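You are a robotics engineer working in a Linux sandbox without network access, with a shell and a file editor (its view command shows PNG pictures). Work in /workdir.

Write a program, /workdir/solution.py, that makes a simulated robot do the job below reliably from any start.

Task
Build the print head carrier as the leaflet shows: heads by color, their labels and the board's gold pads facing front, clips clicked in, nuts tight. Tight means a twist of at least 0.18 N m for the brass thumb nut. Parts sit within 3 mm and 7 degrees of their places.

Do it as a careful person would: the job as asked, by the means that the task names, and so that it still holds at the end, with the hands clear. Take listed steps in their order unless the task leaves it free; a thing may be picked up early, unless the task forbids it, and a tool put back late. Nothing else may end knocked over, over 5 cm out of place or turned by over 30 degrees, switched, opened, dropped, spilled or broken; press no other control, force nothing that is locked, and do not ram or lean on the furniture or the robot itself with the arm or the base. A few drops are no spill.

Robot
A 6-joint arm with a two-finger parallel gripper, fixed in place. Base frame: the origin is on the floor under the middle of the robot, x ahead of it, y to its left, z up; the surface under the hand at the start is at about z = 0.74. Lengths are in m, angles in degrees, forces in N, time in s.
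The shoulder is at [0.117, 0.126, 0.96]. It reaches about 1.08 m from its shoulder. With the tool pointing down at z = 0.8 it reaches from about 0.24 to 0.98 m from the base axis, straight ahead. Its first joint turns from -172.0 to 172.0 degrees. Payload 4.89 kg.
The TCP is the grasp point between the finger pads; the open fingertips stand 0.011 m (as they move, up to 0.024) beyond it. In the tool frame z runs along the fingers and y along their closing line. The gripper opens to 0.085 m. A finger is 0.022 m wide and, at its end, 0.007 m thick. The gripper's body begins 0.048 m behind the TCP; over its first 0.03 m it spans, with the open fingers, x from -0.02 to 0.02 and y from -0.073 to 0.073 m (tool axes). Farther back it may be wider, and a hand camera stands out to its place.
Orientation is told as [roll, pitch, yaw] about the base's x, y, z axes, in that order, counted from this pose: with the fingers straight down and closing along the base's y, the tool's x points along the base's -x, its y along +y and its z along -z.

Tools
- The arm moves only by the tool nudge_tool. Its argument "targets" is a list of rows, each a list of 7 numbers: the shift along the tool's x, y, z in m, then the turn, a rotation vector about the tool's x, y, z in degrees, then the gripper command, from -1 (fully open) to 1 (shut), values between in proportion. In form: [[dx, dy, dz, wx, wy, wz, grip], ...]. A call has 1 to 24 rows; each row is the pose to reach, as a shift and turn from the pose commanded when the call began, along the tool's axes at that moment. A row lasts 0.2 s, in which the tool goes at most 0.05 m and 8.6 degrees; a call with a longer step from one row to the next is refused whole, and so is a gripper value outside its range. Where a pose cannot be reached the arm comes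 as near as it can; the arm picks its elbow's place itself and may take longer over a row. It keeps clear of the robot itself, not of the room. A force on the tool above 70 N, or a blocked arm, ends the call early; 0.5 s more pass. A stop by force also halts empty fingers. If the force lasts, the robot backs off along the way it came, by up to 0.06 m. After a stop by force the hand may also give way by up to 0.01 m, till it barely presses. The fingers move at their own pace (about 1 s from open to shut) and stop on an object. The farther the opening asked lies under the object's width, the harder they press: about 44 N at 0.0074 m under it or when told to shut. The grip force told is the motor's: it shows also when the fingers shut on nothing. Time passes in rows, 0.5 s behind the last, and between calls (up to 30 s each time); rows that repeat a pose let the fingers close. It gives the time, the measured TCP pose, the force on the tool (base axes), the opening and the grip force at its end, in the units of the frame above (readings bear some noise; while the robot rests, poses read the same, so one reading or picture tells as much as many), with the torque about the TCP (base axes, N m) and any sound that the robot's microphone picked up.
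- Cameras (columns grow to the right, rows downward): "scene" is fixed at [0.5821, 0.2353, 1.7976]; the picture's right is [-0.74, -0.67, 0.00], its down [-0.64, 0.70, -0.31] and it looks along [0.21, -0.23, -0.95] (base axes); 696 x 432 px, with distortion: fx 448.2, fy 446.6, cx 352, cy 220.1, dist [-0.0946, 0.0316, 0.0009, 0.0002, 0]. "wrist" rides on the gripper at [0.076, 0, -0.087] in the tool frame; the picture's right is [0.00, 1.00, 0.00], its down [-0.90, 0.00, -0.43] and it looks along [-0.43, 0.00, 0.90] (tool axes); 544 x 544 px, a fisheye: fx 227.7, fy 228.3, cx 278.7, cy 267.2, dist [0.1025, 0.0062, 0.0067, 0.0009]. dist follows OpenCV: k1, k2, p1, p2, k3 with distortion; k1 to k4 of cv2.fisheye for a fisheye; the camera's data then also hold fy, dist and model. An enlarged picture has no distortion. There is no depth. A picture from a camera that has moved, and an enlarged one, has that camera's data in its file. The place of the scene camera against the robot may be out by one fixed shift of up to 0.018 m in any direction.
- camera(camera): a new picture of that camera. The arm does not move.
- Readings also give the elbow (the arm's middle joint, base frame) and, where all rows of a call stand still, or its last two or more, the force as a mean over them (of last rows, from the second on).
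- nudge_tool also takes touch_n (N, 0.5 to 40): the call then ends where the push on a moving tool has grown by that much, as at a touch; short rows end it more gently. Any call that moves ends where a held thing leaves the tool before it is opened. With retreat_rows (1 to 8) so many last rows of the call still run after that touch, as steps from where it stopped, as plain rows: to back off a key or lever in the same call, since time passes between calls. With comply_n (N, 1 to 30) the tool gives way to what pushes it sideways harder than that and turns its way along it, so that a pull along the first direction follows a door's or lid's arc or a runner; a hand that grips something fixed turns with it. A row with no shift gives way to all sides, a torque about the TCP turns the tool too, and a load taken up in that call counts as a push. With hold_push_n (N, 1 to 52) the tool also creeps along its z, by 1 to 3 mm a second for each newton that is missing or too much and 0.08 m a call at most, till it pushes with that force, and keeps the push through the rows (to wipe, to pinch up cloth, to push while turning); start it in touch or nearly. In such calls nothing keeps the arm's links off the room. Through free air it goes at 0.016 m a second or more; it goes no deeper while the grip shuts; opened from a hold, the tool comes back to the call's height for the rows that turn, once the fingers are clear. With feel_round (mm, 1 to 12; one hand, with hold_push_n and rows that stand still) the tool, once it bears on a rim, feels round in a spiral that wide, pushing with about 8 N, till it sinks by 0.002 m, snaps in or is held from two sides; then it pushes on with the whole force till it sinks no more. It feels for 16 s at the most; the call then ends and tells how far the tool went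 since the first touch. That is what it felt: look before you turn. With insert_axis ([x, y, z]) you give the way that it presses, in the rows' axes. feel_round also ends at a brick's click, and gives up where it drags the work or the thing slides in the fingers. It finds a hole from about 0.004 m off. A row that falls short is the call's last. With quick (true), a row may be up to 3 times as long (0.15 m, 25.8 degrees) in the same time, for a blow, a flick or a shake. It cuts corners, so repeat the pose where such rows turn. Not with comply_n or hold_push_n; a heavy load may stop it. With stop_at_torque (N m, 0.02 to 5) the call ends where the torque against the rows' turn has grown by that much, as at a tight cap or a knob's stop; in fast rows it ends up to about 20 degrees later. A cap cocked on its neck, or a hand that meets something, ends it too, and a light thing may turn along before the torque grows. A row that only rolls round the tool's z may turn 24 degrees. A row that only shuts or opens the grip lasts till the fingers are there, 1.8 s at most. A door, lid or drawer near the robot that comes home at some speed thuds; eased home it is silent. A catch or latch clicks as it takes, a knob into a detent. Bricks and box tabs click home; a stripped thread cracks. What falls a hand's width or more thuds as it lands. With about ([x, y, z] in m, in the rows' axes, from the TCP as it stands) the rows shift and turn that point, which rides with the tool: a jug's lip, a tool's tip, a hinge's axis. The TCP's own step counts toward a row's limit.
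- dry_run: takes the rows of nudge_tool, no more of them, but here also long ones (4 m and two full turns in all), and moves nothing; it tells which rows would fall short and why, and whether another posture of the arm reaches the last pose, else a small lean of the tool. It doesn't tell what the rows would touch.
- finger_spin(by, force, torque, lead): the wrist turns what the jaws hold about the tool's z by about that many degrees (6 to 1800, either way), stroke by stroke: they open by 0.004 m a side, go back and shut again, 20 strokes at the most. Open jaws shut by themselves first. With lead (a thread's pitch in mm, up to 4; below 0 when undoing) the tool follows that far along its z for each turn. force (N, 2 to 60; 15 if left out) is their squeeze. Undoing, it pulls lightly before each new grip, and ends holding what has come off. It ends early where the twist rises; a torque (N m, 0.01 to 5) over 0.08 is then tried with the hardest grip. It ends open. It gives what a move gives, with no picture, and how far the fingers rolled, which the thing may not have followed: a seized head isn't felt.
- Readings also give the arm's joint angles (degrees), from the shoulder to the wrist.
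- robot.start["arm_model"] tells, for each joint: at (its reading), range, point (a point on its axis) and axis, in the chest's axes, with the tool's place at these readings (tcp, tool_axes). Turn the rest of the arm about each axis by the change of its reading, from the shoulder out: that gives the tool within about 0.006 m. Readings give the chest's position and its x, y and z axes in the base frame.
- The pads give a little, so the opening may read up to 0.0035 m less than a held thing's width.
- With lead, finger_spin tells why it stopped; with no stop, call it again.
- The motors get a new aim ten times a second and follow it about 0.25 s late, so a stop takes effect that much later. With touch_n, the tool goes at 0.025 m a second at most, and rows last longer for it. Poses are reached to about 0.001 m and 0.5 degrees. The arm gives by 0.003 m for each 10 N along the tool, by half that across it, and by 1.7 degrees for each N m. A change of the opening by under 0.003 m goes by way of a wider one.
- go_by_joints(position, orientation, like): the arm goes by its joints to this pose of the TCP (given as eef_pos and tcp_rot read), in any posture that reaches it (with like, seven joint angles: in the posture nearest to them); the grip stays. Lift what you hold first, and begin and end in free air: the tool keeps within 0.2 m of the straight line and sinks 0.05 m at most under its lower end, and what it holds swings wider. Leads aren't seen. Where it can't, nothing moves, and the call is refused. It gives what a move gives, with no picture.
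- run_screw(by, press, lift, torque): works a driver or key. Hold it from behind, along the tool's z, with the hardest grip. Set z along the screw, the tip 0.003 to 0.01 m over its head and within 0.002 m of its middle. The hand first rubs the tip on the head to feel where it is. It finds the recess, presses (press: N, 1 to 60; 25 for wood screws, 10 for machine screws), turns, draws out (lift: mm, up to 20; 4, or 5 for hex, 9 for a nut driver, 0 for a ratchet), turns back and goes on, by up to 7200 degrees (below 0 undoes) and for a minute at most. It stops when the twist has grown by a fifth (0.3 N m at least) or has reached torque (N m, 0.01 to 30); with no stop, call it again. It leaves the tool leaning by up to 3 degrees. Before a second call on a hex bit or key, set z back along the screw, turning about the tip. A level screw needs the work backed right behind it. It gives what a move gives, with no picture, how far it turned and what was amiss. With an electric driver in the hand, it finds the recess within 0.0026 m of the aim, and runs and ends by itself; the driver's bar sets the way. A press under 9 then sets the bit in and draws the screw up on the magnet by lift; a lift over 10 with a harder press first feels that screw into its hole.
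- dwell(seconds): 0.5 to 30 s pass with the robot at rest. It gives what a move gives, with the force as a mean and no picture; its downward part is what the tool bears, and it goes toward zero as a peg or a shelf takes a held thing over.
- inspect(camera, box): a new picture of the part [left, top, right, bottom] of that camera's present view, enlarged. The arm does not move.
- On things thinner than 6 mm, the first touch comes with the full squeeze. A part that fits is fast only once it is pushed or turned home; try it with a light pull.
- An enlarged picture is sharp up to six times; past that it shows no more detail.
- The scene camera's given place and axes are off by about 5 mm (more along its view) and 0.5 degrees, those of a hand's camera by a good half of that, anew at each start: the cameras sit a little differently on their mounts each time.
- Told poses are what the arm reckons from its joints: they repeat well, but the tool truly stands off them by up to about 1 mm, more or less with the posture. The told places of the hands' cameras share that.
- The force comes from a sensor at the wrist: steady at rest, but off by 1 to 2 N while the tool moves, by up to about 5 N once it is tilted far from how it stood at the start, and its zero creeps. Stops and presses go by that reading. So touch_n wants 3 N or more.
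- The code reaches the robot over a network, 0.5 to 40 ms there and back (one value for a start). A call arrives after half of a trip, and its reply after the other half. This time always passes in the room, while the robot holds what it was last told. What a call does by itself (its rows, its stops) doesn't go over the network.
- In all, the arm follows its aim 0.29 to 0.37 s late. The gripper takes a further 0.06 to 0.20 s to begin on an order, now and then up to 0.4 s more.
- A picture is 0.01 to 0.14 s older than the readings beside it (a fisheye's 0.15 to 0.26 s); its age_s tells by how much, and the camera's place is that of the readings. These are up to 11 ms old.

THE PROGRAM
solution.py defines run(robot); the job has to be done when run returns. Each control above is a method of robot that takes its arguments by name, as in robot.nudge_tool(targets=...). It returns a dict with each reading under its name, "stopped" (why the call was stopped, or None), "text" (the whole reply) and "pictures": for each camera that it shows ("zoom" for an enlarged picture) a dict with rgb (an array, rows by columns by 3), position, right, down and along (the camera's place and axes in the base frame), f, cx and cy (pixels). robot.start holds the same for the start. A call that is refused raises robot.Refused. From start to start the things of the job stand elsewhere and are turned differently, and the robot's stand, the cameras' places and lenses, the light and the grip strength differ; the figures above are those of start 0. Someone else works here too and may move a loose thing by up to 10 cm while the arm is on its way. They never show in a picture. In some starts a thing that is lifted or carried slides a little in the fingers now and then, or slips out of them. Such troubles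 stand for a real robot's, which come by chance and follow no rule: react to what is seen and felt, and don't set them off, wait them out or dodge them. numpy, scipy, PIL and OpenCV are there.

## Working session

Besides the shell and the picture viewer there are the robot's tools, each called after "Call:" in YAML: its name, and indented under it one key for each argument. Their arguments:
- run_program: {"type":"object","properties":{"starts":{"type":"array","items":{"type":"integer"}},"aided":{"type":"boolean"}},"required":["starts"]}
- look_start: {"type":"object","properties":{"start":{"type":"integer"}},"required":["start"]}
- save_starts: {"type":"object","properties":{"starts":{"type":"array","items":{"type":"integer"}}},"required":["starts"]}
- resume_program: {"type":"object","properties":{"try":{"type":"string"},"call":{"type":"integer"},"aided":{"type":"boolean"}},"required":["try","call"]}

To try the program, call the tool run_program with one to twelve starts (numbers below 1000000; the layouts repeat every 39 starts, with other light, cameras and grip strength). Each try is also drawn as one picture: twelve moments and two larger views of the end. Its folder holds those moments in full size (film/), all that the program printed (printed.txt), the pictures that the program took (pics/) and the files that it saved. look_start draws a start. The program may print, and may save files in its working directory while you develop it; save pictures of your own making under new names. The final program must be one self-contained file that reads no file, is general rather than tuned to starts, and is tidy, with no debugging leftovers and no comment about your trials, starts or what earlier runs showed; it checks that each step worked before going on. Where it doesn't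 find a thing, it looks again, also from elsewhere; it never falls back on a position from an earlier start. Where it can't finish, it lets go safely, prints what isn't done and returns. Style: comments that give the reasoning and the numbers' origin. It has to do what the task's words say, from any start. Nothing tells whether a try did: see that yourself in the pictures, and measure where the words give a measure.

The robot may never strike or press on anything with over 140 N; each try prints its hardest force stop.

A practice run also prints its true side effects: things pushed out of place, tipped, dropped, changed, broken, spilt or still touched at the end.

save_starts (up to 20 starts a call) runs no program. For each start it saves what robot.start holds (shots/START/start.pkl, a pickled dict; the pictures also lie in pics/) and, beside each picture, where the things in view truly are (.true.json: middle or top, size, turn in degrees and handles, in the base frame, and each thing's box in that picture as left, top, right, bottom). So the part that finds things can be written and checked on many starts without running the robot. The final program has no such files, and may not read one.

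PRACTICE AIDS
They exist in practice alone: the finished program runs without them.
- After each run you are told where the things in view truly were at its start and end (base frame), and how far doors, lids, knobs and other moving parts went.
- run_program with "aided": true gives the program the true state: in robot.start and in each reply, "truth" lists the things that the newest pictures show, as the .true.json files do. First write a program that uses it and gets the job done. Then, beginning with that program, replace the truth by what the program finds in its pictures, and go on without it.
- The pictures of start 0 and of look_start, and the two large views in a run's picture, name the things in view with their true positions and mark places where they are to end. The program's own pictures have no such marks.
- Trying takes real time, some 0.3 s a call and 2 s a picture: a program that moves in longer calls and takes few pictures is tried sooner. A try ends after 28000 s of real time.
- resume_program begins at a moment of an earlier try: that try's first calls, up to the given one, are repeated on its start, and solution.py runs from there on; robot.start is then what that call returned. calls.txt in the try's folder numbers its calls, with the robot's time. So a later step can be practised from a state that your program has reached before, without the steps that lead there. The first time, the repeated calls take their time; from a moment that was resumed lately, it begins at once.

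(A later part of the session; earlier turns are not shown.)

View /workdir/dev/m.png

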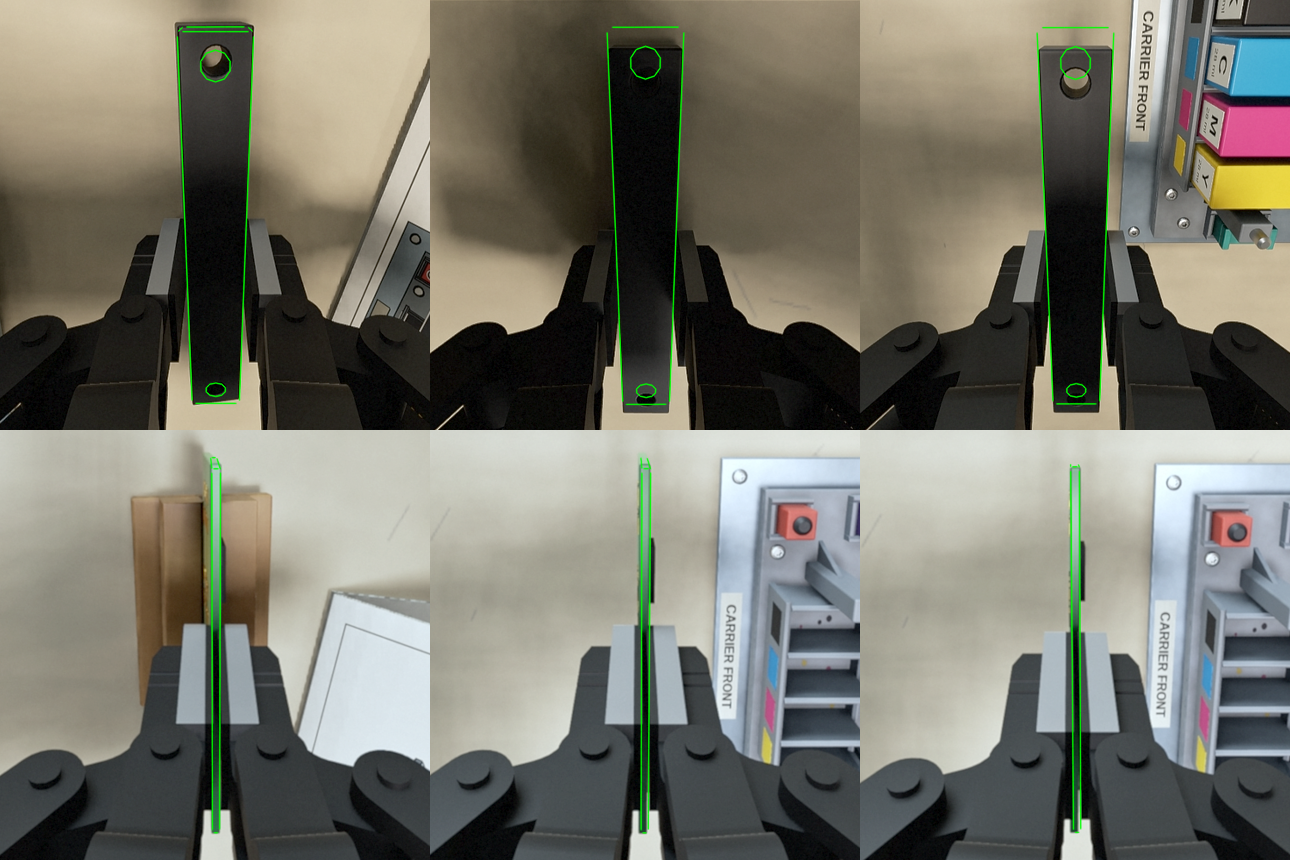

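```bash
cd /workdir && ls && wc -l src/*.py && cat dev/build.sh && cat dev/x.py | tail -30
```

```text
__pycache__
dev
pics
runs
shots
solution.py
src
start0
   241 src/10_geometry.py
   213 src/20_things.py
   164 src/30_arm.py
   177 src/40_sight.py
    37 src/45_eye.py
   346 src/50_spot.py
   406 src/60_bench.py
   461 src/70_job.py
  2045 total
#!/bin/bash
# build.sh dev | final
cd /workdir
if [ "$1" = final ]; then cat src/*.py | grep -v '#DBG' > solution.py; else cat src/*.py dev/hooks.py $2 > solution.py; fi
python3 -m py_compile solution.py && wc -l solution.py
            else: t = self.hand.aim
            back = self.hand.aim; self.hand.go(t)
        self.hand.set_grip(load.width + 25)
        if TUMBLE: self.hand.go(back)
        self.hand.set_grip(0)
        self.check_hold()
    return _insert(self, seat, goal, offsets)
Job.insert = _ins
_fit0 = Job.fit
Job.fit = lambda self, seat: _fit0(self, seat) if ONLY is None or SEATS.index(seat) in ONLY else None
ONLY = None
print = lambda *a: 0
_survey0 = Job.survey
def _survey(self, *a):
    first = not self.bench.parts and not self.bench.fitted and not hasattr(self, "layout")
    _survey0(self, *a)
    if first:
        mine = np.array([p.frame[:2, 3] for p in self.bench.parts if p.kind in (BOARD, COVER, LATCH)])
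        self.layout = min(LAYOUTS, key=lambda s: sum(norm(mine - q).min() for q in LAYOUTS[s]))
        dbg("layout", self.layout); globals().update(CONFIG.get(self.layout, dict(DROP=lambda seat: None)))
        if FLIP: self.top, self.bench.upset = -Z, True
FLIP = False
Job.survey = _survey
LAYOUTS = {0: [[907, 350], [929, 220], [976, -196]], 1: [[635, 314], [833, 337], [882, -49]], 2: [[589, 345], [853, 283], [634, 124]], 3: [[642, 231], [839, 229], [953, -16]], 4: [[613, 237], [909, 304], [1023, -238]], 5: [[537, -27], [821, 288], [593, -372]], 6: [[749, 290], [905, 287], [712, -370]], 7: [[681, 421], [821, 408], [722, -54]], 8: [[852, 330], [955, 426], [630, -16]], 9: [[609, 176], [839, 344], [609, -46]], 10: [[783, 536], [848, 306], [868, -371]], 11: [[575, 161], [714, 354], [859, -380]], 12: [[808, 287], [954, 234], [885, -350]], 13: [[744, 364], [836, 359], [968, -94]], 14: [[951, 288], [807, 399], [731, -224]], 15: [[1022, 63], [1020, 321], [885, -385]], 16: [[719, 441], [1004, 263], [1013, 82]], 17: [[879, 390], [756, 411], [889, 65]], 18: [[648, 463], [955, 246], [583, 111]], 19: [[659, 211], [725, 321], [715, -289]]}
LIMIT = 2400
def C(only, where, tumble=False, skip=(), **kw): return dict(ONLY=only, TUMBLE=tumble, DROP=lambda seat: None if SEATS.index(seat) in skip else where, **kw)
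CONFIG = {0: C([15], None, FLIP=True), 7: C([15], 'free', True), 
          3: C([3, 6, 7, 8, 9], 'seat', skip=[3]), 11: C([3, 7, 8, 9], 'seat', skip=[3]),
          4: C([3, 10], 'seat', skip=[3]), 6: C([3, 10, 11, 12], 'seat', skip=[3, 10]),
          1: C([0, 1, 2, 3], 'seat'), 2: C([3, 15], 'bench', True)}
```

```bash
cd /workdir && cat src/10_geometry.py src/20_things.py src/30_arm.py
```

```text
import itertools
from functools import cached_property
from operator import itemgetter

import cv2
import numpy as np
from scipy.ndimage import gaussian_filter1d, map_coordinates
from scipy.spatial.transform import Rotation

# ---------------------------------------------------------------------------
# Geometry. Lengths are in mm, angles in degrees, poses are 4 x 4 matrices.
# ---------------------------------------------------------------------------

X, Y, Z = np.eye(3)
TABLE = 740.0  # height of the bench top, from the task


def pose(axes=np.eye(3), place=(0, 0, 0)):
    result = np.eye(4)
    result[:3, :3], result[:3, 3] = axes, place
    return result


def shift(*place):
    return pose(place=np.ravel(place))


def turn(axis, angle):
    return pose(Rotation.from_rotvec(axis * float(angle), degrees=True).as_matrix())


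def twist(six):
    """The pose given by a shift and a rotation vector."""
    return pose(Rotation.from_rotvec(six[3:], degrees=True).as_matrix(), six[:3])


def untwist(frame):
    return np.r_[frame[:3, 3], Rotation.from_matrix(frame[:3, :3]).as_rotvec(degrees=True)]


def inv(frame):
    return pose(frame[:3, :3].T, -frame[:3, :3].T @ frame[:3, 3])


def moved(frame, points):
    return np.asarray(points, float) @ frame[:3, :3].T + frame[:3, 3]


def norm(vector):
    return np.linalg.norm(vector, axis=-1)


def unit(vector):
    return vector / np.maximum(norm(vector), 1e-9)[..., None]


def apart(a, b):
    """Distance and angle between two poses."""
    six = untwist(inv(a) @ b)
    return norm(six[:3]), norm(six[3:])


def heading(frame):
    return np.degrees(np.arctan2(frame[1, 0], frame[0, 0]))


def on_table(x, y, yaw):
    return shift(x, y, TABLE) @ turn(Z, yaw)


def corners(box):
    """The corners of a box given as (x0, x1, y0, y1, z0, z1)."""
    return np.array(list(itertools.product(box[0:2], box[2:4], box[4:6])), float)


class Solid:
    """A set of boxes in space, for tests of room and of sight."""

    def __init__(self, middle, axes, half):
        self.middle, self.axes, self.half = middle, axes, half

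    @staticmethod
    def of(boxes, frame=np.eye(4)):
        boxes = np.array(boxes, float).reshape(-1, 3, 2)
        return Solid(moved(frame, boxes.mean(2)), np.tile(frame[:3, :3], (len(boxes), 1, 1)),
                     abs(boxes[:, :, 1] - boxes[:, :, 0]) / 2)

    @staticmethod
    def join(solids):
        solids = [Solid.of([])] + list(solids)
        return Solid(*(np.concatenate([getattr(s, key) for s in solids])
                       for key in ("middle", "axes", "half")))

    def gap(self, other, most=30.0):
        """Room between two solids by separating axes, up to `most`; below 0 they overlap."""
        offset = other.middle[None] - self.middle[:, None]
        i, j = np.nonzero(norm(offset) - norm(self.half)[:, None] - norm(other.half)[None] < most)
        if not len(i):
            return most
        a, b = self.axes[i].transpose(0, 2, 1), other.axes[j].transpose(0, 2, 1)
        ways = np.concatenate([a, b, np.cross(a[:, :, None], b[:, None]).reshape(-1, 9, 3)], 1)
        ways = unit(np.where(norm(ways)[..., None] > 1e-3, ways, a[:, :1]))
        room = (abs(ways @ offset[i, j][..., None])
                - abs(ways @ self.axes[i]) @ self.half[i][..., None]
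                - abs(ways @ other.axes[j]) @ other.half[j][..., None])
        return min(most, room.max(1).min())

    def beneath(self, points, radius):
        """Which points have a box within `radius` of the plumb line through them."""
        offset = (points[:, None] - self.middle) * [1, 1, 0]
        outside = abs(np.einsum("pbi,bij->pbj", offset, self.axes)) - self.half
        return norm(np.maximum(outside, 0)).min(1) < radius

    def seen_in(self, frame):
        """The same boxes in the axes of a frame."""
        return Solid(moved(inv(frame), self.middle), frame[:3, :3].T @ self.axes, self.half)

    def holds(self, points, margin=0.0):
        inside = np.zeros(len(points), bool)
        for middle, axes, half in zip(self.middle, self.axes, self.half):
            inside |= (abs((points - middle) @ axes) < half + margin).all(1)
        return inside

    def lowest(self):
        return (self.middle[:, 2] - (abs(self.axes[:, 2]) * self.half).sum(1)).min()

    def hides(self, eye, points, margin=0.3):
        """Which points are hidden from the eye; the margin keeps a box off its own edges."""
        hidden = np.zeros(len(points), bool)
        for middle, axes, half in zip(self.middle, self.axes, self.half - margin):
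            start = (points - middle) @ axes
            way = (eye - points) @ axes + 1e-9
            low, high = (-half - start) / way, (half - start) / way
            enter, leave = np.minimum(low, high).max(1), np.maximum(low, high).min(1)
            hidden |= (enter < leave) & (leave > 0) & (enter < 1)
        return hidden


class Shape:
    """A rigid thing: boxes that take up room, and short pieces of edge that show in pictures."""

    def __init__(self, piece=4.0):
        self.piece, self.boxes, self.rows = piece, [], []

    @staticmethod
    def of(boxes):
        shape = Shape()
        shape.boxes = list(boxes)
        return shape.done()

    def line(self, a, b, face, other=None, radius=0.0):
        """An edge between two faces with these normals, or a marking on one face."""
        a, b = np.array(a, float), np.array(b, float)
        trim = min(radius + 0.7, norm(b - a) / 4) / norm(b - a)  # corners blur: leave them out
        cuts = np.linspace(trim, 1 - trim, 1 + max(1, round(norm(b - a) / self.piece)))
        for s, t in zip(cuts, cuts[1:]):
            self.rows.append(np.r_[a + s * (b - a), a + t * (b - a), face,
                                   face if other is None else other, radius])
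        return self

    def ring(self, points, face):
        for a, b in zip(points, np.roll(points, -1, 0)):
            self.line(a, b, face)
        return self

    def circle(self, middle, axis, radius, rim=False):
        """A hole's mouth or, with `rim`, the end of a cylinder."""
        across = np.roll(axis, 1)
        angles = np.linspace(0, 2 * np.pi, 25 if rim else 11)
        out = np.outer(np.cos(angles), across) + np.outer(np.sin(angles), np.cross(axis, across))
        ends = middle + out * radius / np.cos(angles[1] / 2) ** (2 / 3)  # chords straddle the arc
        for k in range(len(angles) - 1):
            side = unit(out[k] + out[k + 1]) if rim else axis
            self.rows.append(np.r_[ends[k], ends[k + 1], axis, side, 0])
        return self

    def drum(self, radius, low, high):
        """An upright cylinder."""
        out = [turn(Z, angle)[:3, 0] for angle in np.arange(0, 360, 15)]
        for a, b in zip(out, np.roll(out, 1, 0)):
            self.line(*(radius * unit(a + b) + z * Z for z in (low, high)), a, b)
        return self.circle(low * Z, -Z, radius, rim=True).circle(high * Z, Z, radius, rim=True)

    def block(self, *box):
        self.boxes.append(box)
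        return self

    def box(self, *box, radius=0.6, foot=True):
        """A box with rounded edges; without `foot` its lower edges don't show."""
        limits = np.sort(np.reshape(box, (3, 2)), axis=1)
        for along, (s, t) in itertools.product(range(3), itertools.product((0, 1), repeat=2)):
            i, j = (along + 1) % 3, (along + 2) % 3
            ends = np.zeros((2, 3))
            ends[:, along], ends[:, i], ends[:, j] = limits[along], limits[i, s], limits[j, t]
            if foot or ends[:, 2].max() > limits[2, 0]:
                self.line(*ends, np.eye(3)[i] * (2 * s - 1), np.eye(3)[j] * (2 * t - 1), radius)
        return self.block(*limits.ravel())

    def done(self):
        self.rows, self.solid = np.array(self.rows), Solid.of(self.boxes)
        self.points = np.concatenate([corners(box) for box in self.boxes])
        self.low, self.high = self.points.min(0), self.points.max(0)
        self.size, self.middle = self.high - self.low, (self.high + self.low) / 2
        return self

    def at(self, frame):
        return Solid.of(self.boxes, frame)

    @cached_property
    def skin(self):
        """Points all over the surface, about the middle, and their normals times their areas."""
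        rows = []
        for (k, box), axis, side in itertools.product(enumerate(self.boxes), range(3), (0, 1)):
            limits, normal = np.reshape(box, (3, 2)), np.eye(3)[axis] * (2 * side - 1)
            cuts = [np.linspace(a, b, 2 * int(np.clip((b - a) / 4, 1, 8)) + 1)[1::2] for a, b in limits]
            cuts[axis] = [limits[axis, side]]
            face = np.array(list(itertools.product(*cuts)))
            area = np.prod(np.delete(np.ptp(limits, axis=1), axis)) / len(face)
            buried = self.solid.holds(face + 0.1 * normal) | Solid.of(self.boxes[:k]).holds(face, 0.1)
            rows += [(point - self.middle, area * normal) for point in face[~buried]]
        return np.swapaxes(rows, 0, 1)

    def seen_from(self, eye):
        """The ends of the edge pieces that face the eye, and which of them are outline.

        A rounded edge shows as outline where the line of sight grazes it, else at its middle.
        """
        ends, first, second, radius = np.split(self.rows, [6, 9, 12], axis=1)
        ends = ends.reshape(-1, 2, 3)
        sight = unit(eye - ends.mean(1))
        facing = np.c_[(sight * first).sum(1), (sight * second).sum(1)]
        outline = (facing.max(1) > 0) & (facing.min(1) <= 0)
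        graze = unit(np.cross(ends[:, 1] - ends[:, 0], sight))
        graze *= np.sign((graze * (first + second)).sum(1))[:, None]
        out = np.where(outline[:, None], graze, unit(first + second))
        smooth = abs((first * second).sum(1) - 0.95) < 0.04  # a drum's side shows only as outline
        shown = (facing.max(1) > 0.05) & (outline | ~smooth) & ~self.solid.hides(eye, ends.mean(1))
        ends = ends + (radius * (out - first - second))[:, None]
        return ends[shown], outline[shown]


# ---------------------------------------------------------------------------
# The carrier and its parts, as measured in close-up pictures.
# Carrier frame: x to the right seen from the front, y to the back, z up from the bench.
# Part frame: the origin is the middle of the underside; the axes are the carrier's once fitted.
# ---------------------------------------------------------------------------

DECK, RIM, BAY_RIM, BLOCK_TOP, STUD_TIP, POST_TOP, PIN_TIP = 24, 32.6, 57.8, 44, 57, 88, 97
PLAY = 0.35  # between a part and each wall of its pocket
PATCHES = {"black": -36, "cyan": -12, "magenta": 12, "yellow": 36}  # x of each head's bay
PATCH_Y, PATCH_Z = -59.6, 44.1  # the colour patches on the bays' front wall


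def centred(x, y, low, high, at=(0, 0)):
    return at[0] - x / 2, at[0] + x / 2, at[1] - y / 2, at[1] + y / 2, low, high


def rectangle(box):
    """The corners, in turn, of a box that is flat along one axis."""
    points = np.unique(corners(box), axis=0)
    return points[[0, 1, 3, 2]]


class Rest:
    """A way for a part to rest: its pose on the bench at yaw 0, how it looks, and the box to hold."""

    def __init__(self, frame, shape, colours, hold):
        self.frame, self.shape, self.colours, self.hold = frame, shape, colours, hold
        self.tipped = round(1 - frame[2, 2])  # 0 upright, 1 lying, 2 upside down
        self.period = 360 if self.tipped == 1 else 180  # the yaw after which its outline repeats


class Kind:
    """What is known about one kind of part.

    hold: the box that the pads squeeze.
    tips: how high the fingertips stay over its underside when it is fitted, and on the bench.
    turns: the turns about z after which it looks and fits the same.
    marks: the edges of what tells its sides apart.
    flips: the turns about x after which it looks the same.
    """

    def __init__(self, name, colour, shape, hold, tips, turns=(0, 180), marks=None, flips=(0,)):
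        self.name, self.colour, self.shape, self.hold = name, colour, shape.done(), hold
        self.tips, self.turns, self.marks = tips, turns, marks and marks.block(*hold).done()
        self.symmetries = [shift(shape.middle) @ turn(Z, yaw) @ turn(X, flip) @ shift(-shape.middle)
                           for yaw in turns for flip in flips]
        self.rests = [Rest(np.eye(4), shape, (colour,), hold)]  # upright first, then as it may land
        for tip in (turn(X, 90), turn(X, -90), turn(Y, 90), turn(Y, -90), turn(X, 180)):
            *base, height = abs(moved(tip, shape.size))
            known = any((rest.frame @ same)[2, :3] @ tip[2, :3] > 0.99
                        for rest in self.rests for same in self.symmetries)
            if height < 3.5 * min(base) and not known:
                self.rests.append(self.tipped_by(tip))

    def tipped_by(self, tip, hold=None):
        """The rest in which the part, turned like this, just touches the bench."""
        frame = tip @ shift(-self.shape.middle)
        return Rest(shift(0, 0, -self.shape.at(frame).lowest()) @ frame, self.shape, (self.colour,), hold or self.hold)

    def righter(self, rest):
        """The rests that are a quarter turn nearer to upright."""
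        return [ON_END] if rest is UPTURNED else [other for other in self.rests if other.tipped == rest.tipped - 1]

    def alike(self, a, b):
        """Whether two poses face the same way, as far as this kind's symmetry goes."""
        return any(apart(a @ same, b)[1] < 20 for same in self.symmetries)


def bored_block(name, colour, length, radius):
    """A bearing or the felt: 20 by 20, with the rod's bore above its middle."""
    body = centred(length, 20, 0, 20)
    shape, marks = Shape(3).box(*body, radius=radius), Shape()
    for edges, s in itertools.product((shape, marks), (1, -1)):
        edges.circle(np.array([s * length / 2, 0, 13.5]), s * X, 4.35)
    return Kind(name, colour, shape, body, (10.5, 3), marks=marks)


def pronged_clip(name, colour, x, y, shoulder, top, prong):
    """A block with two prongs on top; their inner edges tell its top from its underside."""
    shape, marks = Shape(3).box(*centred(x, y, 0, shoulder), radius=0.8), Shape()
    for s in (1, -1):
        shape.box(*centred(x, prong, shoulder, top, (0, s * (y - prong) / 2)), radius=0.8, foot=False)
        marks.line(*((t * x / 2, s * (y / 2 - prong), top) for t in (1, -1)), Z, -s * Y, 0.8)
    return Kind(name, colour, shape, centred(x, y, 0, top), (10.5, 3), marks=marks)


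def holed(shape, pitch, radius, top):
    for x in {pitch / 2, -pitch / 2}:
        shape.circle(np.array([x, 0, top]), Z, radius).circle(x * X, -Z, radius)
    return shape


def nut_faces(shape):
    """A plain bore on top; underneath, the bore's chamfer and the hub, of which only the side shows."""
    for angle, z in itertools.product(range(0, 360, 20), (0, 6)):
        side, along = turn(Z, angle)[:3, :2].T
        shape.line(*(7.9 * side + s * along + z * Z for s in (-2, 2)), side)
    return shape.circle(16 * Z, Z, 3.25).circle(0 * Z, -Z, 4.3)


def patches(*boxes):
    """The borders of flat patches, each on the side of a part that it faces."""
    shape = Shape()
    for box in boxes:
        points = rectangle(box)
        shape.ring(points, (np.ptp(points, axis=0) == 0) * np.sign(points[0]))
    return shape


def print_head(colour):
    body = centred(20, 44, 0, 64)
    label, contacts = centred(16, 0, 34, 61, (0, -22.2)), centred(14, 0, 12, 38, (0, 22.1))
    # Its fingertips stay above the board, which stands right behind the heads.
    return Kind(colour + " print head", colour, Shape(5).box(*body, radius=0.8), body, (48, 30), (0,),
                patches(label, contacts))


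BEARING = bored_block("rod bearing", "bronze", 18, 0.9)
FELT = bored_block("oil felt", "felt", 14, 1.2)
COVER = Kind("bearing cover", "white",
             holed(Shape(6).box(*centred(132, 28, 0, 6), radius=0.5)
                   .box(*centred(56, 16, 6, 18), radius=1, foot=False), 108, 3.5, 6),
             centred(56, 16, 6, 18), (7.5, 7.5))
# On its side it leans on its grip, by atan(6 / 12) past a right angle. Toppled, it is held by its plate.
COVER.rests[1:] = [COVER.tipped_by(turn(X, angle), COVER.shape.boxes[0]) for angle in (116.6, 180)]
# A knurled drum on a hub; three crossed boxes stand in for the room that it takes up.
NUT = Kind("brass thumb nut", "brass",
           nut_faces(Shape(3).drum(12.8, 5.8, 16).block(*centred(24, 9, 6, 16)).block(*centred(9, 24, 6, 16))
                     .block(*centred(18, 18, 6, 16)).block(*centred(11, 11, 0, 6))),
           centred(25.6, 25.6, 6, 16), (7, 3), tuple(range(0, 360, 30)), nut_faces(Shape()))
ANCHOR = Kind("belt anchor", "orange", Shape(3).box(*centred(32, 12, 0, 21)), centred(32, 12, 0, 21), (10.5, 3),
              marks=patches(*(centred(1.6, 8, 21.8, 21.8, (3.2 * k, 0)) for k in range(-3, 4))))  # ribs
CLAMP = pronged_clip("cable clamp", "teal", 14, 30, 18, 24, 4)
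FORK = pronged_clip("encoder fork", "purple", 16, 22, 17, 27, 8)
SENSOR = Kind("line sensor", "red",
              Shape(3).box(*centred(14, 14, 0, 24), radius=0.8).block(*centred(6, 6, 24, 27.5)),
              centred(14, 14, 0, 24), (10.5, 3), (0, 90, 180, 270), Shape().circle(24 * Z, Z, 5))  # its lens
BOARD = Kind("contact board", "green", Shape(5).box(*centred(96, 2, 0, 46), radius=0.3),
             centred(96, 2, 0, 46), (33, 30), (0,),
             patches(*(centred(4, 0, z - 2.5, z + 2.5, (x + dx, -1.2))  # pads in front, chips behind
                       for x in PATCHES.values() for dx in (-3.5, 3.5) for z in (25, 33)),
                     *(centred(14, 0, 31, 41, (x, 2.5)) for x in (-22, 22))))
HEADS = [print_head(colour) for colour in PATCHES]
LATCH = Kind("latch bar", "black", holed(Shape(6).box(*centred(132, 18, 0, 15), radius=0.6), 116, 3.6, 15),
             centred(132, 18, 0, 15), (3, 3), flips=(0, 180))
# Upside down it looks no different, but it won't click. It is turned over by standing it on end.
UPTURNED, ON_END = LATCH.tipped_by(turn(X, 180)), LATCH.tipped_by(turn(Y, 90))
# The board's wooden stand, in the frame of the board that stands in it.
STAND = Shape.of([centred(70, 44, -6, 0)] + [centred(70, 12, 0, 12, (0, y)) for y in (-7.5, 7.5)])
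IN_STAND = Rest(shift(0, 0, 6), Shape(5).box(*BOARD.hold, radius=0.3).box(*STAND.boxes[0], radius=1)
                .box(*centred(70, 27, 0, 12), radius=1, foot=False).done(), ("green", "wood"), BOARD.hold)


class Seat:
    """Where a part belongs, how far over that it first meets its guide, and whether it clicks."""

    def __init__(self, kind, x, y, z=DECK, mouth=RIM, clicks=False, bias=0.0):
        self.kind, self.frame, self.entry, self.clicks = kind, shift(x, y, z), mouth - z, clicks
        self.bias = bias


# In the leaflet's order.
SEATS = ([Seat(BEARING, -28, 24), Seat(FELT, 0, 24), Seat(BEARING, 28, 24),
          Seat(COVER, 0, 24, BLOCK_TOP, STUD_TIP)]
         + [Seat(NUT, x, 24, BLOCK_TOP + 6, STUD_TIP) for x in (-54, 54)]
         + [Seat(ANCHOR, 0, 64, clicks=True), Seat(CLAMP, 86, -14, clicks=True),
            Seat(SENSOR, -86, -52, clicks=True), Seat(FORK, -86, -8, clicks=True),
            Seat(BOARD, 0, -7, mouth=56)]
         + [Seat(kind, PATCHES[kind.colour], -34, mouth=BAY_RIM, clicks=True, bias=-0.7) for kind in HEADS]
         + [Seat(LATCH, 0, -34, POST_TOP, PIN_TIP, clicks=True)])


def carrier_shape(fine):
    """The carrier. Its rims have edges only 1.5 mm apart, so a first, rough fit leaves them out."""
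    shape = Shape(7).box(*centred(229.4, 167.4, 0, 6), radius=1)
    for box in ((-100, 100, -64, 6), (-66, 66, 6, 42), (-22, 22, 42, 76)):
        shape.ring(rectangle((*box, DECK, DECK)), Z).block(*box, DECK - 4, DECK)
    shape.ring(rectangle((-40, 40, -81, -69, 6, 6)), Z)  # the label
    for x in PATCHES.values():
        shape.ring(rectangle(centred(18, 0, PATCH_Z - 8.2, PATCH_Z + 8.2, (x, PATCH_Y))), -Y)
    for s in (1, -1):
        shape.box(*centred(10, 14, DECK, POST_TOP, (58 * s, -34)), radius=0.8, foot=False)
        shape.box(*centred(14, 20, DECK, BLOCK_TOP, (54 * s, 24)), radius=0.8, foot=False)
        shape.block(*centred(6, 6, POST_TOP, PIN_TIP, (58 * s, -34)))
        shape.block(*centred(6, 6, BLOCK_TOP, STUD_TIP, (54 * s, 24)))
        shape.block(*centred(10, 3, DECK, 44, (68 * s, -34)))  # the post's rib
        shape.block(*centred(9, 10.2, DECK, 56, (47 * s, -7)))  # the board's guide
    shape.block(-51, 51, -59.3, -56.4, DECK, BAY_RIM).block(-49, 49, -11.6, -9, DECK, RIM - 1)
    for x in range(-48, 49, 24):
        shape.block(*centred(3.3, 44.7, DECK, BAY_RIM - 1, (x, -34)))
    for seat in SEATS:
        if seat.entry == RIM - DECK:
            (x, y), at = seat.kind.shape.size[:2] + 2 * PLAY, seat.frame[:2, 3]
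            for s in (1, -1):  # walls 3 mm thick, chamfered by 1.4 mm inside
                shape.block(*centred(3, y + 6, DECK, RIM - 0.5, at + [s * (x + 3) / 2, 0]))
                shape.block(*centred(x + 6, 3, DECK, RIM - 0.5, at + [0, s * (y + 3) / 2]))
            for grown, z in ((6, RIM), (2.8, RIM), (0, RIM - 1.4)) if fine else ():
                shape.ring(rectangle(centred(x + grown, y + grown, z, z, at)), Z)
    return shape.done()


ROUGH_CARRIER, CARRIER = carrier_shape(False), carrier_shape(True)


# The leaflet leans back by 35 degrees or more; it is given 30, and 15 mm to spare at each side.
LEAFLET_WIDTH = 432
LEAFLET = Shape().block(-231, 231, -3, 30, -10, 310).block(-231, 231, 20, 140, 0, 100).done()
LEAFLET_LEAN = turn(X, -30)
# The carrier is screwed to the middle of the bench, which has a wall along its right edge.
BENCH = (-610, 610, -400, 420)
WALL = (BENCH[1] - 10, 900, -900, 900, -100, 1200)


# ---------------------------------------------------------------------------
# The arm and its hand
# ---------------------------------------------------------------------------

DOWN = pose(np.diag([-1.0, 1.0, -1.0]))  # the tool at roll = pitch = yaw = 0
FULL_OPENING = 85.0
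# The hand camera's nominal place and axes (right, down, along) in the tool frame.
MOUNT = pose(np.array([Y, unit(np.array([-0.9027, 0, -0.4303])),
                       unit(np.array([-0.4303, 0, 0.9027]))]).T, (76.4, 0, -86.2))


def tool_pose(place, yaw, lean=0.0):
    """The tool at this place; a lean above 0 swings the fingers away from the camera's side."""
    return shift(place) @ turn(Z, yaw) @ turn(Y, -lean) @ DOWN


def fingertip(opening):
    """How far the fingertips stand beyond the TCP: they move on an arc (from side views)."""
    return np.interp(opening, [0, 21, 34, 55, 70, 85], [24.5, 24.2, 23.3, 20.5, 16.7, 11.0])


def hand_boxes(opening):
    """The hand in the tool frame (from side views): pads first, then links, body, camera, plug."""
    y, tip = opening / 2, fingertip(opening)
    finger = [(-11, 11, y, y + 7.3, tip - 37.5, tip),
              (-8, 8, y + 7, y + 14, tip - 43, tip - 7),
              (-15, 15, y, min(y + 37, 76), tip - 55, tip - 41),
              (-19, 19, y / 2, min(y + 49, 76), tip - 72, tip - 55),
              (-20, 20, 0, min(y + 63, 76), tip - 115, tip - 72)]
    return ([(a, b, s * c, s * d, e, f) for a, b, c, d, e, f in finger for s in (1, -1)]
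            + [(-40, 40, -40, 40, -190, -86), (60, 102, -16, 16, -130, -80),
               (-56, -30, -16, 16, -140, -80)])


class Kinematics:
    """Closed-form kinematics of the arm in its elbow-up posture, sized from arm_model."""

    def __init__(self, start):
        model = start["arm_model"]
        point, axis = 1000 * np.array(model["point"]), np.array(model["axis"])
        self.base = 1000 * np.array(start["chest position"]) + point[0]
        self.upper = norm(np.cross(point[3] - point[1], axis[1]))
        self.fore = norm(np.cross(point[4] - point[3], axis[1]))
        self.aside = (point[5] - point[0]) @ axis[1]
        self.link = abs((point[6] - point[5]) @ axis[5])
        self.tool = (1000 * np.array(model["tcp"]) - point[5]) @ axis[6]
        self.roll_limit = model["range"][6][1] - 3

    def wrist(self, place, way):
        """For a TCP and tool axis: the last joints' crossing, the arm plane's normal, axis 5."""
        cross = place - self.tool * way
        x, y, _ = cross - self.base
        swing = np.arctan2(y, x) - np.arcsin(min(1.0, self.aside / np.hypot(x, y)))
        normal = np.array([-np.sin(swing), np.cos(swing), 0])
        return cross, normal, unit(np.cross(way, normal))

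    def roll(self, tool):
        """The last joint's angle."""
        way = tool[:3, 2]
        fifth = self.wrist(tool[:3, 3], way)[2]
        return np.degrees(np.arctan2(tool[:3, 1] @ fifth, tool[:3, 1] @ np.cross(fifth, way)))

    def span(self, tool):
        """How far the upper arm and the forearm have to reach; 0 near the wrist's singularity."""
        cross, normal, fifth = self.wrist(tool[:3, 3], tool[:3, 2])
        return norm(cross - self.link * fifth - self.aside * normal - self.base) * (abs(tool[:3, 2] @ normal) < 0.85)

    def spare(self, tool):
        """How much reach is left at this pose; below 0 the arm can't take it."""
        if abs(self.roll(tool)) > self.roll_limit:
            return -100.0
        span = self.span(tool)
        return min(self.upper + self.fore - span, span - 190)  # the elbow's stop is at a span of 120

    def links(self, tool):
        """The wrist's housings (about 90 mm across) and the forearm's end, as boxes."""
        way = tool[:3, 2]
        cross, normal, fifth = self.wrist(tool[:3, 3], way)
        second = pose(np.c_[fifth, np.cross(way, fifth), way], cross)
        first = pose(np.c_[fifth, normal, np.cross(fifth, normal)], cross - self.link * fifth)
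        return Solid.join([Solid.of([(-55, 60, -45, 45, -45, 55)], second),
                           Solid.of([(-45, 45, -190, 60, -45, 45)], first)])

    def coordinates(self, tool):
        """Place, yaw and lean; the yaw is counted so that going by it never passes the roll's stop."""
        _, _, z, w = Rotation.from_matrix((tool @ DOWN)[:3, :3]).as_quat()
        x, y, _ = tool[:3, 3] - self.base
        yaw, bearing = np.degrees([2 * np.arctan2(z, w), np.arctan2(y, x)])
        yaw += 360 * round((bearing - self.roll(tool) - yaw) / 360)
        return np.r_[tool[:3, 3], yaw, untwist(turn(Z, -yaw) @ tool @ DOWN)[3:5]]

    def between(self, a, b, step, swing=8.0):
        """Poses from a to b on a straight line; a part in a leaning grasp stays upright on it."""
        first = self.coordinates(a)
        change = self.coordinates(b) - first
        count = int(max(norm(change[:3]) / step, (abs(change[3]) + norm(change[4:])) / swing)) + 1
        return [shift(c[:3]) @ turn(Z, c[3]) @ twist([0, 0, 0, *c[4:], 0]) @ DOWN
                for c in first + np.outer(np.arange(1, count + 1) / count, change)]


class Hand:
    """Drives the arm to poses in the base frame; nudge_tool itself only takes relative rows."""

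    def __init__(self, robot):
        self.robot, self.arm = robot, Kinematics(robot.start)
        self.reply, self.grip = robot.start, FULL_OPENING
        self.bias = np.zeros(3)  # from the pose readings to the frame of the camera's told places
        self.heard = ""
        self.aim = self.measured

    @property
    def measured(self):
        axes = Rotation.from_euler("xyz", self.reply["tcp_rot"], degrees=True).as_matrix()
        return pose(axes, 1000 * np.array(self.reply["eef_pos"]) + self.bias) @ DOWN

    @property
    def opening(self):
        return 1000 * self.reply["opening"]

    @property
    def force(self):
        return np.array(self.reply["contact_force"])

    def note(self, reply, poses=()):
        """Takes in a reply. Rows count from the aim, which a stop or a short row resets."""
        self.reply, stopped = reply, reply["stopped"]
        self.heard += reply.get("heard") or ""
        measured = self.measured
        if len(poses) and stopped and "on the row's line" in stopped:
            way = [a @ twist(s * untwist(inv(a) @ b)) for a, b in zip([self.aim, *poses], poses)
                   for s in np.linspace(0, 1, 11)]
            self.aim = min(way, key=lambda p: norm(p[:3, 3] - measured[:3, 3]))
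        elif stopped or not len(poses):
            self.aim = measured
        elif norm(self.force) > 4:  # the arm gives under load, so its pose says little of the aim
            self.aim = poses[-1]
        else:
            distance, angle = apart(poses[-1], measured)
            # Poses are reached to about 0.3 mm; a blend is better than either aim or reading.
            share = 1 if distance > 2 or angle > 1 else 0.4
            self.aim = poses[-1] @ twist(share * untwist(inv(poses[-1]) @ measured))
        return reply

    def rows(self, poses, grip=None, **options):
        """Runs through the poses in one call, a row each; tells whether the arm got to the last."""
        self.grip = self.grip if grip is None else grip
        command = float(np.clip(1 - 2 * self.grip / FULL_OPENING, -1, 1))
        targets = [[*map(float, untwist(inv(self.aim) @ p) / [1000, 1000, 1000, 1, 1, 1]), command]
                   for p in poses]
        reply = self.note(self.robot.nudge_tool(targets=targets, **options), poses)
        return not reply["stopped"] and "out of reach" not in reply["text"]

    def go(self, *stations, step=42.0, grip=None, **options):
        """Goes on straight lines through the stations; a repeated last row lets the arm settle."""
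        poses = [self.aim]
        for station in stations:
            poses += self.arm.between(poses[-1], station, step)
        calls = [poses[k:k + 20] for k in range(1, len(poses), 20)]  # each under half a turn
        return all(self.rows(part + part[-1:], grip, **options) for part in calls)

        return self.rows([self.aim] * 2, opening)
```

```bash
cd /workdir && cat src/40_sight.py src/45_eye.py
```

```text
# ---------------------------------------------------------------------------
# Pictures, and fitting shapes to their edges
# ---------------------------------------------------------------------------

class View:
    """An enlarged (hence undistorted) picture of the hand camera."""

    def __init__(self, picture, tool, opening):
        self.rgb, self.focal = picture["rgb"], picture["f"]
        self.centre = np.array([picture["cx"], picture["cy"]])
        axes = Rotation.from_matrix(np.c_[picture["right"], picture["down"], picture["along"]])
        self.told = pose(axes.as_matrix(), 1000 * np.array(picture["position"]))
        self.camera, self.tool, self.opening = self.told, tool, opening
        self.hand = Solid.of(hand_boxes(opening)[:11], inv(MOUNT))
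        # The square root evens out the grain between light and shade.
        self.tone = cv2.GaussianBlur(16 * np.sqrt(self.rgb.astype(np.float32) + 4), (0, 0), 0.6)

    @property
    def eye(self):
        return self.camera[:3, 3]

    def pixels(self, seen):
        """Pixels of points given in the camera's frame."""
        return self.focal * seen[..., :2] / np.maximum(seen[..., 2:], 1.0) + self.centre

    def project(self, points):
        return self.pixels(moved(inv(self.camera), points))

    def sample(self, image, points):
        """The values of an image of this view at points in space; 0 outside of it."""
        return map_coordinates(image, np.moveaxis(self.project(points)[..., ::-1], -1, 0), order=0)

    def inside(self, pixels, margin=4):
        return ((pixels > margin) & (pixels < np.array(self.rgb.shape[1::-1]) - margin)).all(-1)

    def on_plane(self, pixels, height):
        rays = np.concatenate([(pixels - self.centre) / self.focal,
                               np.ones(np.shape(pixels)[:-1] + (1,))], -1) @ self.camera[:3, :3].T
        return self.eye + rays * ((height - self.eye[2]) / np.minimum(rays[..., 2:], -1e-3))

    def scale(self, point):
        """Pixels per mm at a point."""
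        return self.focal / max(moved(inv(self.camera), point)[2], 1.0)

    @property
    def table_scale(self):
        """Pixels per mm on the bench, as far as the camera's height tells."""
        return 0.9 * self.focal / (self.eye[2] - TABLE)

    def cover(self, shape, frame, origin=(0, 0), size=None):
        """A mask of the pixels that a shape takes up, in the picture or a part of it."""
        mask = np.zeros(self.rgb.shape[:2] if size is None else size, np.uint8)
        for box in (self.project(moved(frame, shape.points)) - origin).reshape(-1, 8, 2):
            hull = cv2.convexHull(np.int32(8 * np.clip(box, -3000, 3000)))
            cv2.fillConvexPoly(mask, hull, 1, shift=3)
        return mask

    @property
    def open(self):
        """A mask of the pixels that the fingers leave free."""
        return self.cover(Shape.of(hand_boxes(self.opening)[:4]), self.camera @ inv(MOUNT)) == 0

    @cached_property
    def tints(self):
        """Per pixel, log red/green, log green/blue and log brightness, less the bench's nearby.

        Taken against the bench, they hardly depend on the lamp, the camera or the arm's shadow.
        """
        red, green, blue = cv2.split(np.log(cv2.GaussianBlur(self.rgb + np.float32(12), (0, 0), 0.8)))
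        raw = np.dstack([red - green, green - blue, (red + green + blue) / 3])
        small = raw[::4, ::4]
        even = norm(small - cv2.blur(small, (5, 5))) < 0.04
        tan = even & (small[..., 0] > -0.06) & (small[..., 0] < 0.35) & (abs(small[..., 1] - 0.3) < 0.22)
        usual = np.median(small[tan] if tan.any() else small.reshape(-1, 3), axis=0)
        bench = np.float32(even & (abs(small - usual) < [0.05, 0.12, 0.9]).all(-1))
        # The felt has nearly the bench's colour, so patches of its size don't count as bench.
        width = 2 * int(3 * self.table_scale) + 1
        bench = cv2.morphologyEx(bench, cv2.MORPH_OPEN, np.ones((width, width), np.uint8))[..., None]
        sums = np.dstack([small * bench, bench])
        sums = cv2.GaussianBlur(sums, (0, 0), 3) + 0.03 * cv2.GaussianBlur(sums, (0, 0), 12)
        sums += 1e-4 * np.append(usual, 1).astype(np.float32)
        return raw - cv2.resize(sums[..., :3] / sums[..., 3:], raw.shape[1::-1])

    def slopes(self, ends, reach):
        """The contrast across pieces of edge (two pixels each), up to `reach` pixels aside.

        Colours are averaged along the piece first, which brings faint edges out of the grain.
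        """
        along = ends[:, 1] - ends[:, 0]
        normal = unit(np.c_[-along[:, 1], along[:, 0]])
        offsets = np.arange(-np.ceil(reach) - 2, np.ceil(reach) + 2.1, 0.5)
        grid = (ends[:, 0, None, None] + np.linspace(0, 1, 8)[:, None, None] * along[:, None, None]
                + offsets[:, None] * normal[:, None, None]).astype(np.float32)
        colours = cv2.remap(self.tone, grid.reshape(len(ends), -1, 2), None, cv2.INTER_LINEAR,
                            borderMode=cv2.BORDER_REPLICATE).reshape(len(ends), 8, -1, 3).mean(1)
        return offsets, normal, 2 * norm(gaussian_filter1d(colours, 1.0, axis=1, order=1))

    def edges(self, ends, reach):
        """For each piece, the likeliest edge's pixel, the piece's normal and a weight up to 1."""
        offsets, normal, slope = self.slopes(ends, reach)
        peak = (slope >= np.roll(slope, 1, 1)) & (slope > np.roll(slope, -1, 1))
        # Beyond a clear contrast, nearness counts for more than strength.
        merit = (peak * np.minimum(slope, 12 + 0.1 * slope) * np.exp(-(offsets / reach) ** 2)
                 * (abs(offsets) <= reach))
        best, rows = np.clip(merit.argmax(1), 1, len(offsets) - 2), np.arange(len(ends))
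        before, at, after = (slope[rows, best + k] for k in (-1, 0, 1))
        found = offsets[best] + 0.25 * (before - after) / np.minimum(before - 2 * at + after, -1e-6)
        weight = (merit.max(1) > 0) * np.clip((at - 2) / 8, 0, 1)  # the grain's slope is about 2
        return ends.mean(1) + found[:, None] * normal, normal, weight

    def slide(self, shape, frame, reach):
        """The level shift, up to about `reach` mm, that lays a shape best on edges, and how well."""
        middle = moved(frame, shape.middle)
        ends = self.project(moved(frame, shape.seen_from(moved(inv(frame), self.eye))[0]))
        ends, reach = ends[self.inside(ends).all(1)], reach * self.scale(middle)
        if not len(ends):
            return np.zeros(3), 0.0
        offsets, normal, slope = self.slopes(ends, reach)
        slope = gaussian_filter1d(np.minimum(slope, 12), 2.0, axis=1)
        steps = np.array(list(itertools.product(np.linspace(-reach, reach, 41), repeat=2)))
        steps = steps[norm(steps) <= reach]
        merit = slope[np.arange(len(ends)), np.int32(2 * (steps @ normal.T - offsets[0]) + 0.5)].mean(1)
        return self.on_plane(self.project(middle) + steps[merit.argmax()], middle[2]) - middle, merit.max()


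def fit(shape, views, place, spread, reaches, blockers=None, inner=0.4, start=0.0):
    """Fits a shape to the edges in the views, by Gauss-Newton steps with ever shorter reach.

    place(values, k) gives the shape's pose in the frame of camera k; the values are expected
    within `spread` of 0. blockers[k] is what stands in the way, in that camera's frame.
    Edges inside the outline count by `inner`. Gives the values and the support: the share of
    the outline that lies on an edge, half of it counted in the direction where that share is
    least, so that a bar's long sides can't vouch for its ends.
    """
    spread = np.array(spread, float)
    values, support = np.zeros(len(spread)) + start, 0.0
    for reach in reaches:
        pieces = []
        for k, view in enumerate(views):
            frame = place(values, k)
            ends, outline = shape.seen_from(inv(frame)[:3, 3])
            seen = moved(frame, ends)
            pixels = view.pixels(seen)
            keep = view.inside(pixels).all(1) & (norm(pixels[:, 1] - pixels[:, 0]) > 1)
            if blockers:
                keep &= ~blockers[k].hides(np.zeros(3), seen.mean(1), -0.3)
            if keep.sum() < 4:
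                continue
            middle, scale = ends[keep].mean(1), view.focal / seen[keep, :, 2].mean()
            found, normal, weight = view.edges(pixels[keep], max(1.5, reach * scale))
            per_mm = max(scale, 2.0)  # coarser pictures can't place an edge any better

            def miss(trial):
                return ((view.pixels(moved(place(trial, k), middle)) - found) * normal).sum(1)

            now = miss(values)
            slope = np.array([miss(values + 0.01 * e) - now for e in np.eye(len(values))]).T / 0.01
            pieces.append((slope / per_mm, now / per_mm, weight, outline[keep], normal))
        if not pieces:
            return values, 0.0
        slope, miss_mm, weight, outline, normal = map(np.concatenate, zip(*pieces))
        step = np.zeros(len(values))
        for _ in range(6):  # Cauchy weights drop wrong matches; a good one is off by 0.25 mm
            left = miss_mm + slope @ step
            trust = (weight * np.where(outline, 1, inner) / 0.25 ** 2
                     / (1 + (left / (0.35 * reach)) ** 2))
            step = -np.linalg.solve((slope.T * trust) @ slope + np.diag(spread ** -2),
                                    (slope.T * trust) @ miss_mm + values / spread ** 2)
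        values = values + step
        hit = (abs(miss_mm + slope @ step) < 0.4) * np.minimum(2 * weight, 1)
        angles = np.radians(range(0, 180, 15))
        facing = (normal[outline] @ [np.cos(angles), np.sin(angles)]) ** 2
        shares = hit[outline] @ facing / np.maximum(facing.sum(0), 2)
        support = (shares.min() + hit[outline].sum() / max(outline.sum(), 8)) / 2
    return values, support


class Eye:
    """The hand camera, with the error of its mount once that is known."""

    def __init__(self, hand):
        self.hand, self.lens = hand, hand.robot.start["pictures"]["wrist"]
        self.error = np.eye(4)  # the true camera in the frame of the told one
        self.biases = []

    @property
    def mount(self):
        return MOUNT @ self.error

    def shoot(self, box):
        reply = self.hand.robot.inspect(camera="wrist", box=[int(round(v)) for v in box])
        view = View(reply["pictures"]["zoom"], self.hand.aim, self.hand.opening)
        view.camera = view.told @ self.error
        self.biases.append((view.told @ inv(MOUNT))[:3, 3] - 1000 * np.array(self.hand.reply["eef_pos"]))
        self.hand.bias = np.mean(self.biases, axis=0)
        dbg("bias", self.biases[-1], self.hand.bias) if len(self.biases) % 10 == 0 else 0  #DBG
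        return view

    def wide(self):
        """The widest window that the hand leaves free: about 60 degrees, above the fingers."""
        x, y = self.lens["cx"], self.lens["cy"]
        return self.shoot([x - 108, y - 160, x + 108, y + 32])

    def at(self, points, margin=8):
        """A window round the points; 92 pixels is the sixfold enlargement that is still sharp."""
        seen = moved(inv(self.hand.aim @ self.mount), points)
        angle = np.minimum(np.arctan2(norm(seen[:, :2]), seen[:, 2]), 0.95)[:, None]
        bent = angle * np.polyval([*self.lens["dist"][::-1], 1], angle ** 2) * unit(seen[:, :2])
        pixels = bent * [self.lens["f"], self.lens["fy"]] + [self.lens["cx"], self.lens["cy"]]
        middle = (pixels.max(0) + pixels.min(0)) / 2
        half = np.maximum(np.ptp(pixels, axis=0) / 2 + margin, 40)
        return self.shoot(np.clip([*(middle - half), *(middle + half)], 0, 543))
```

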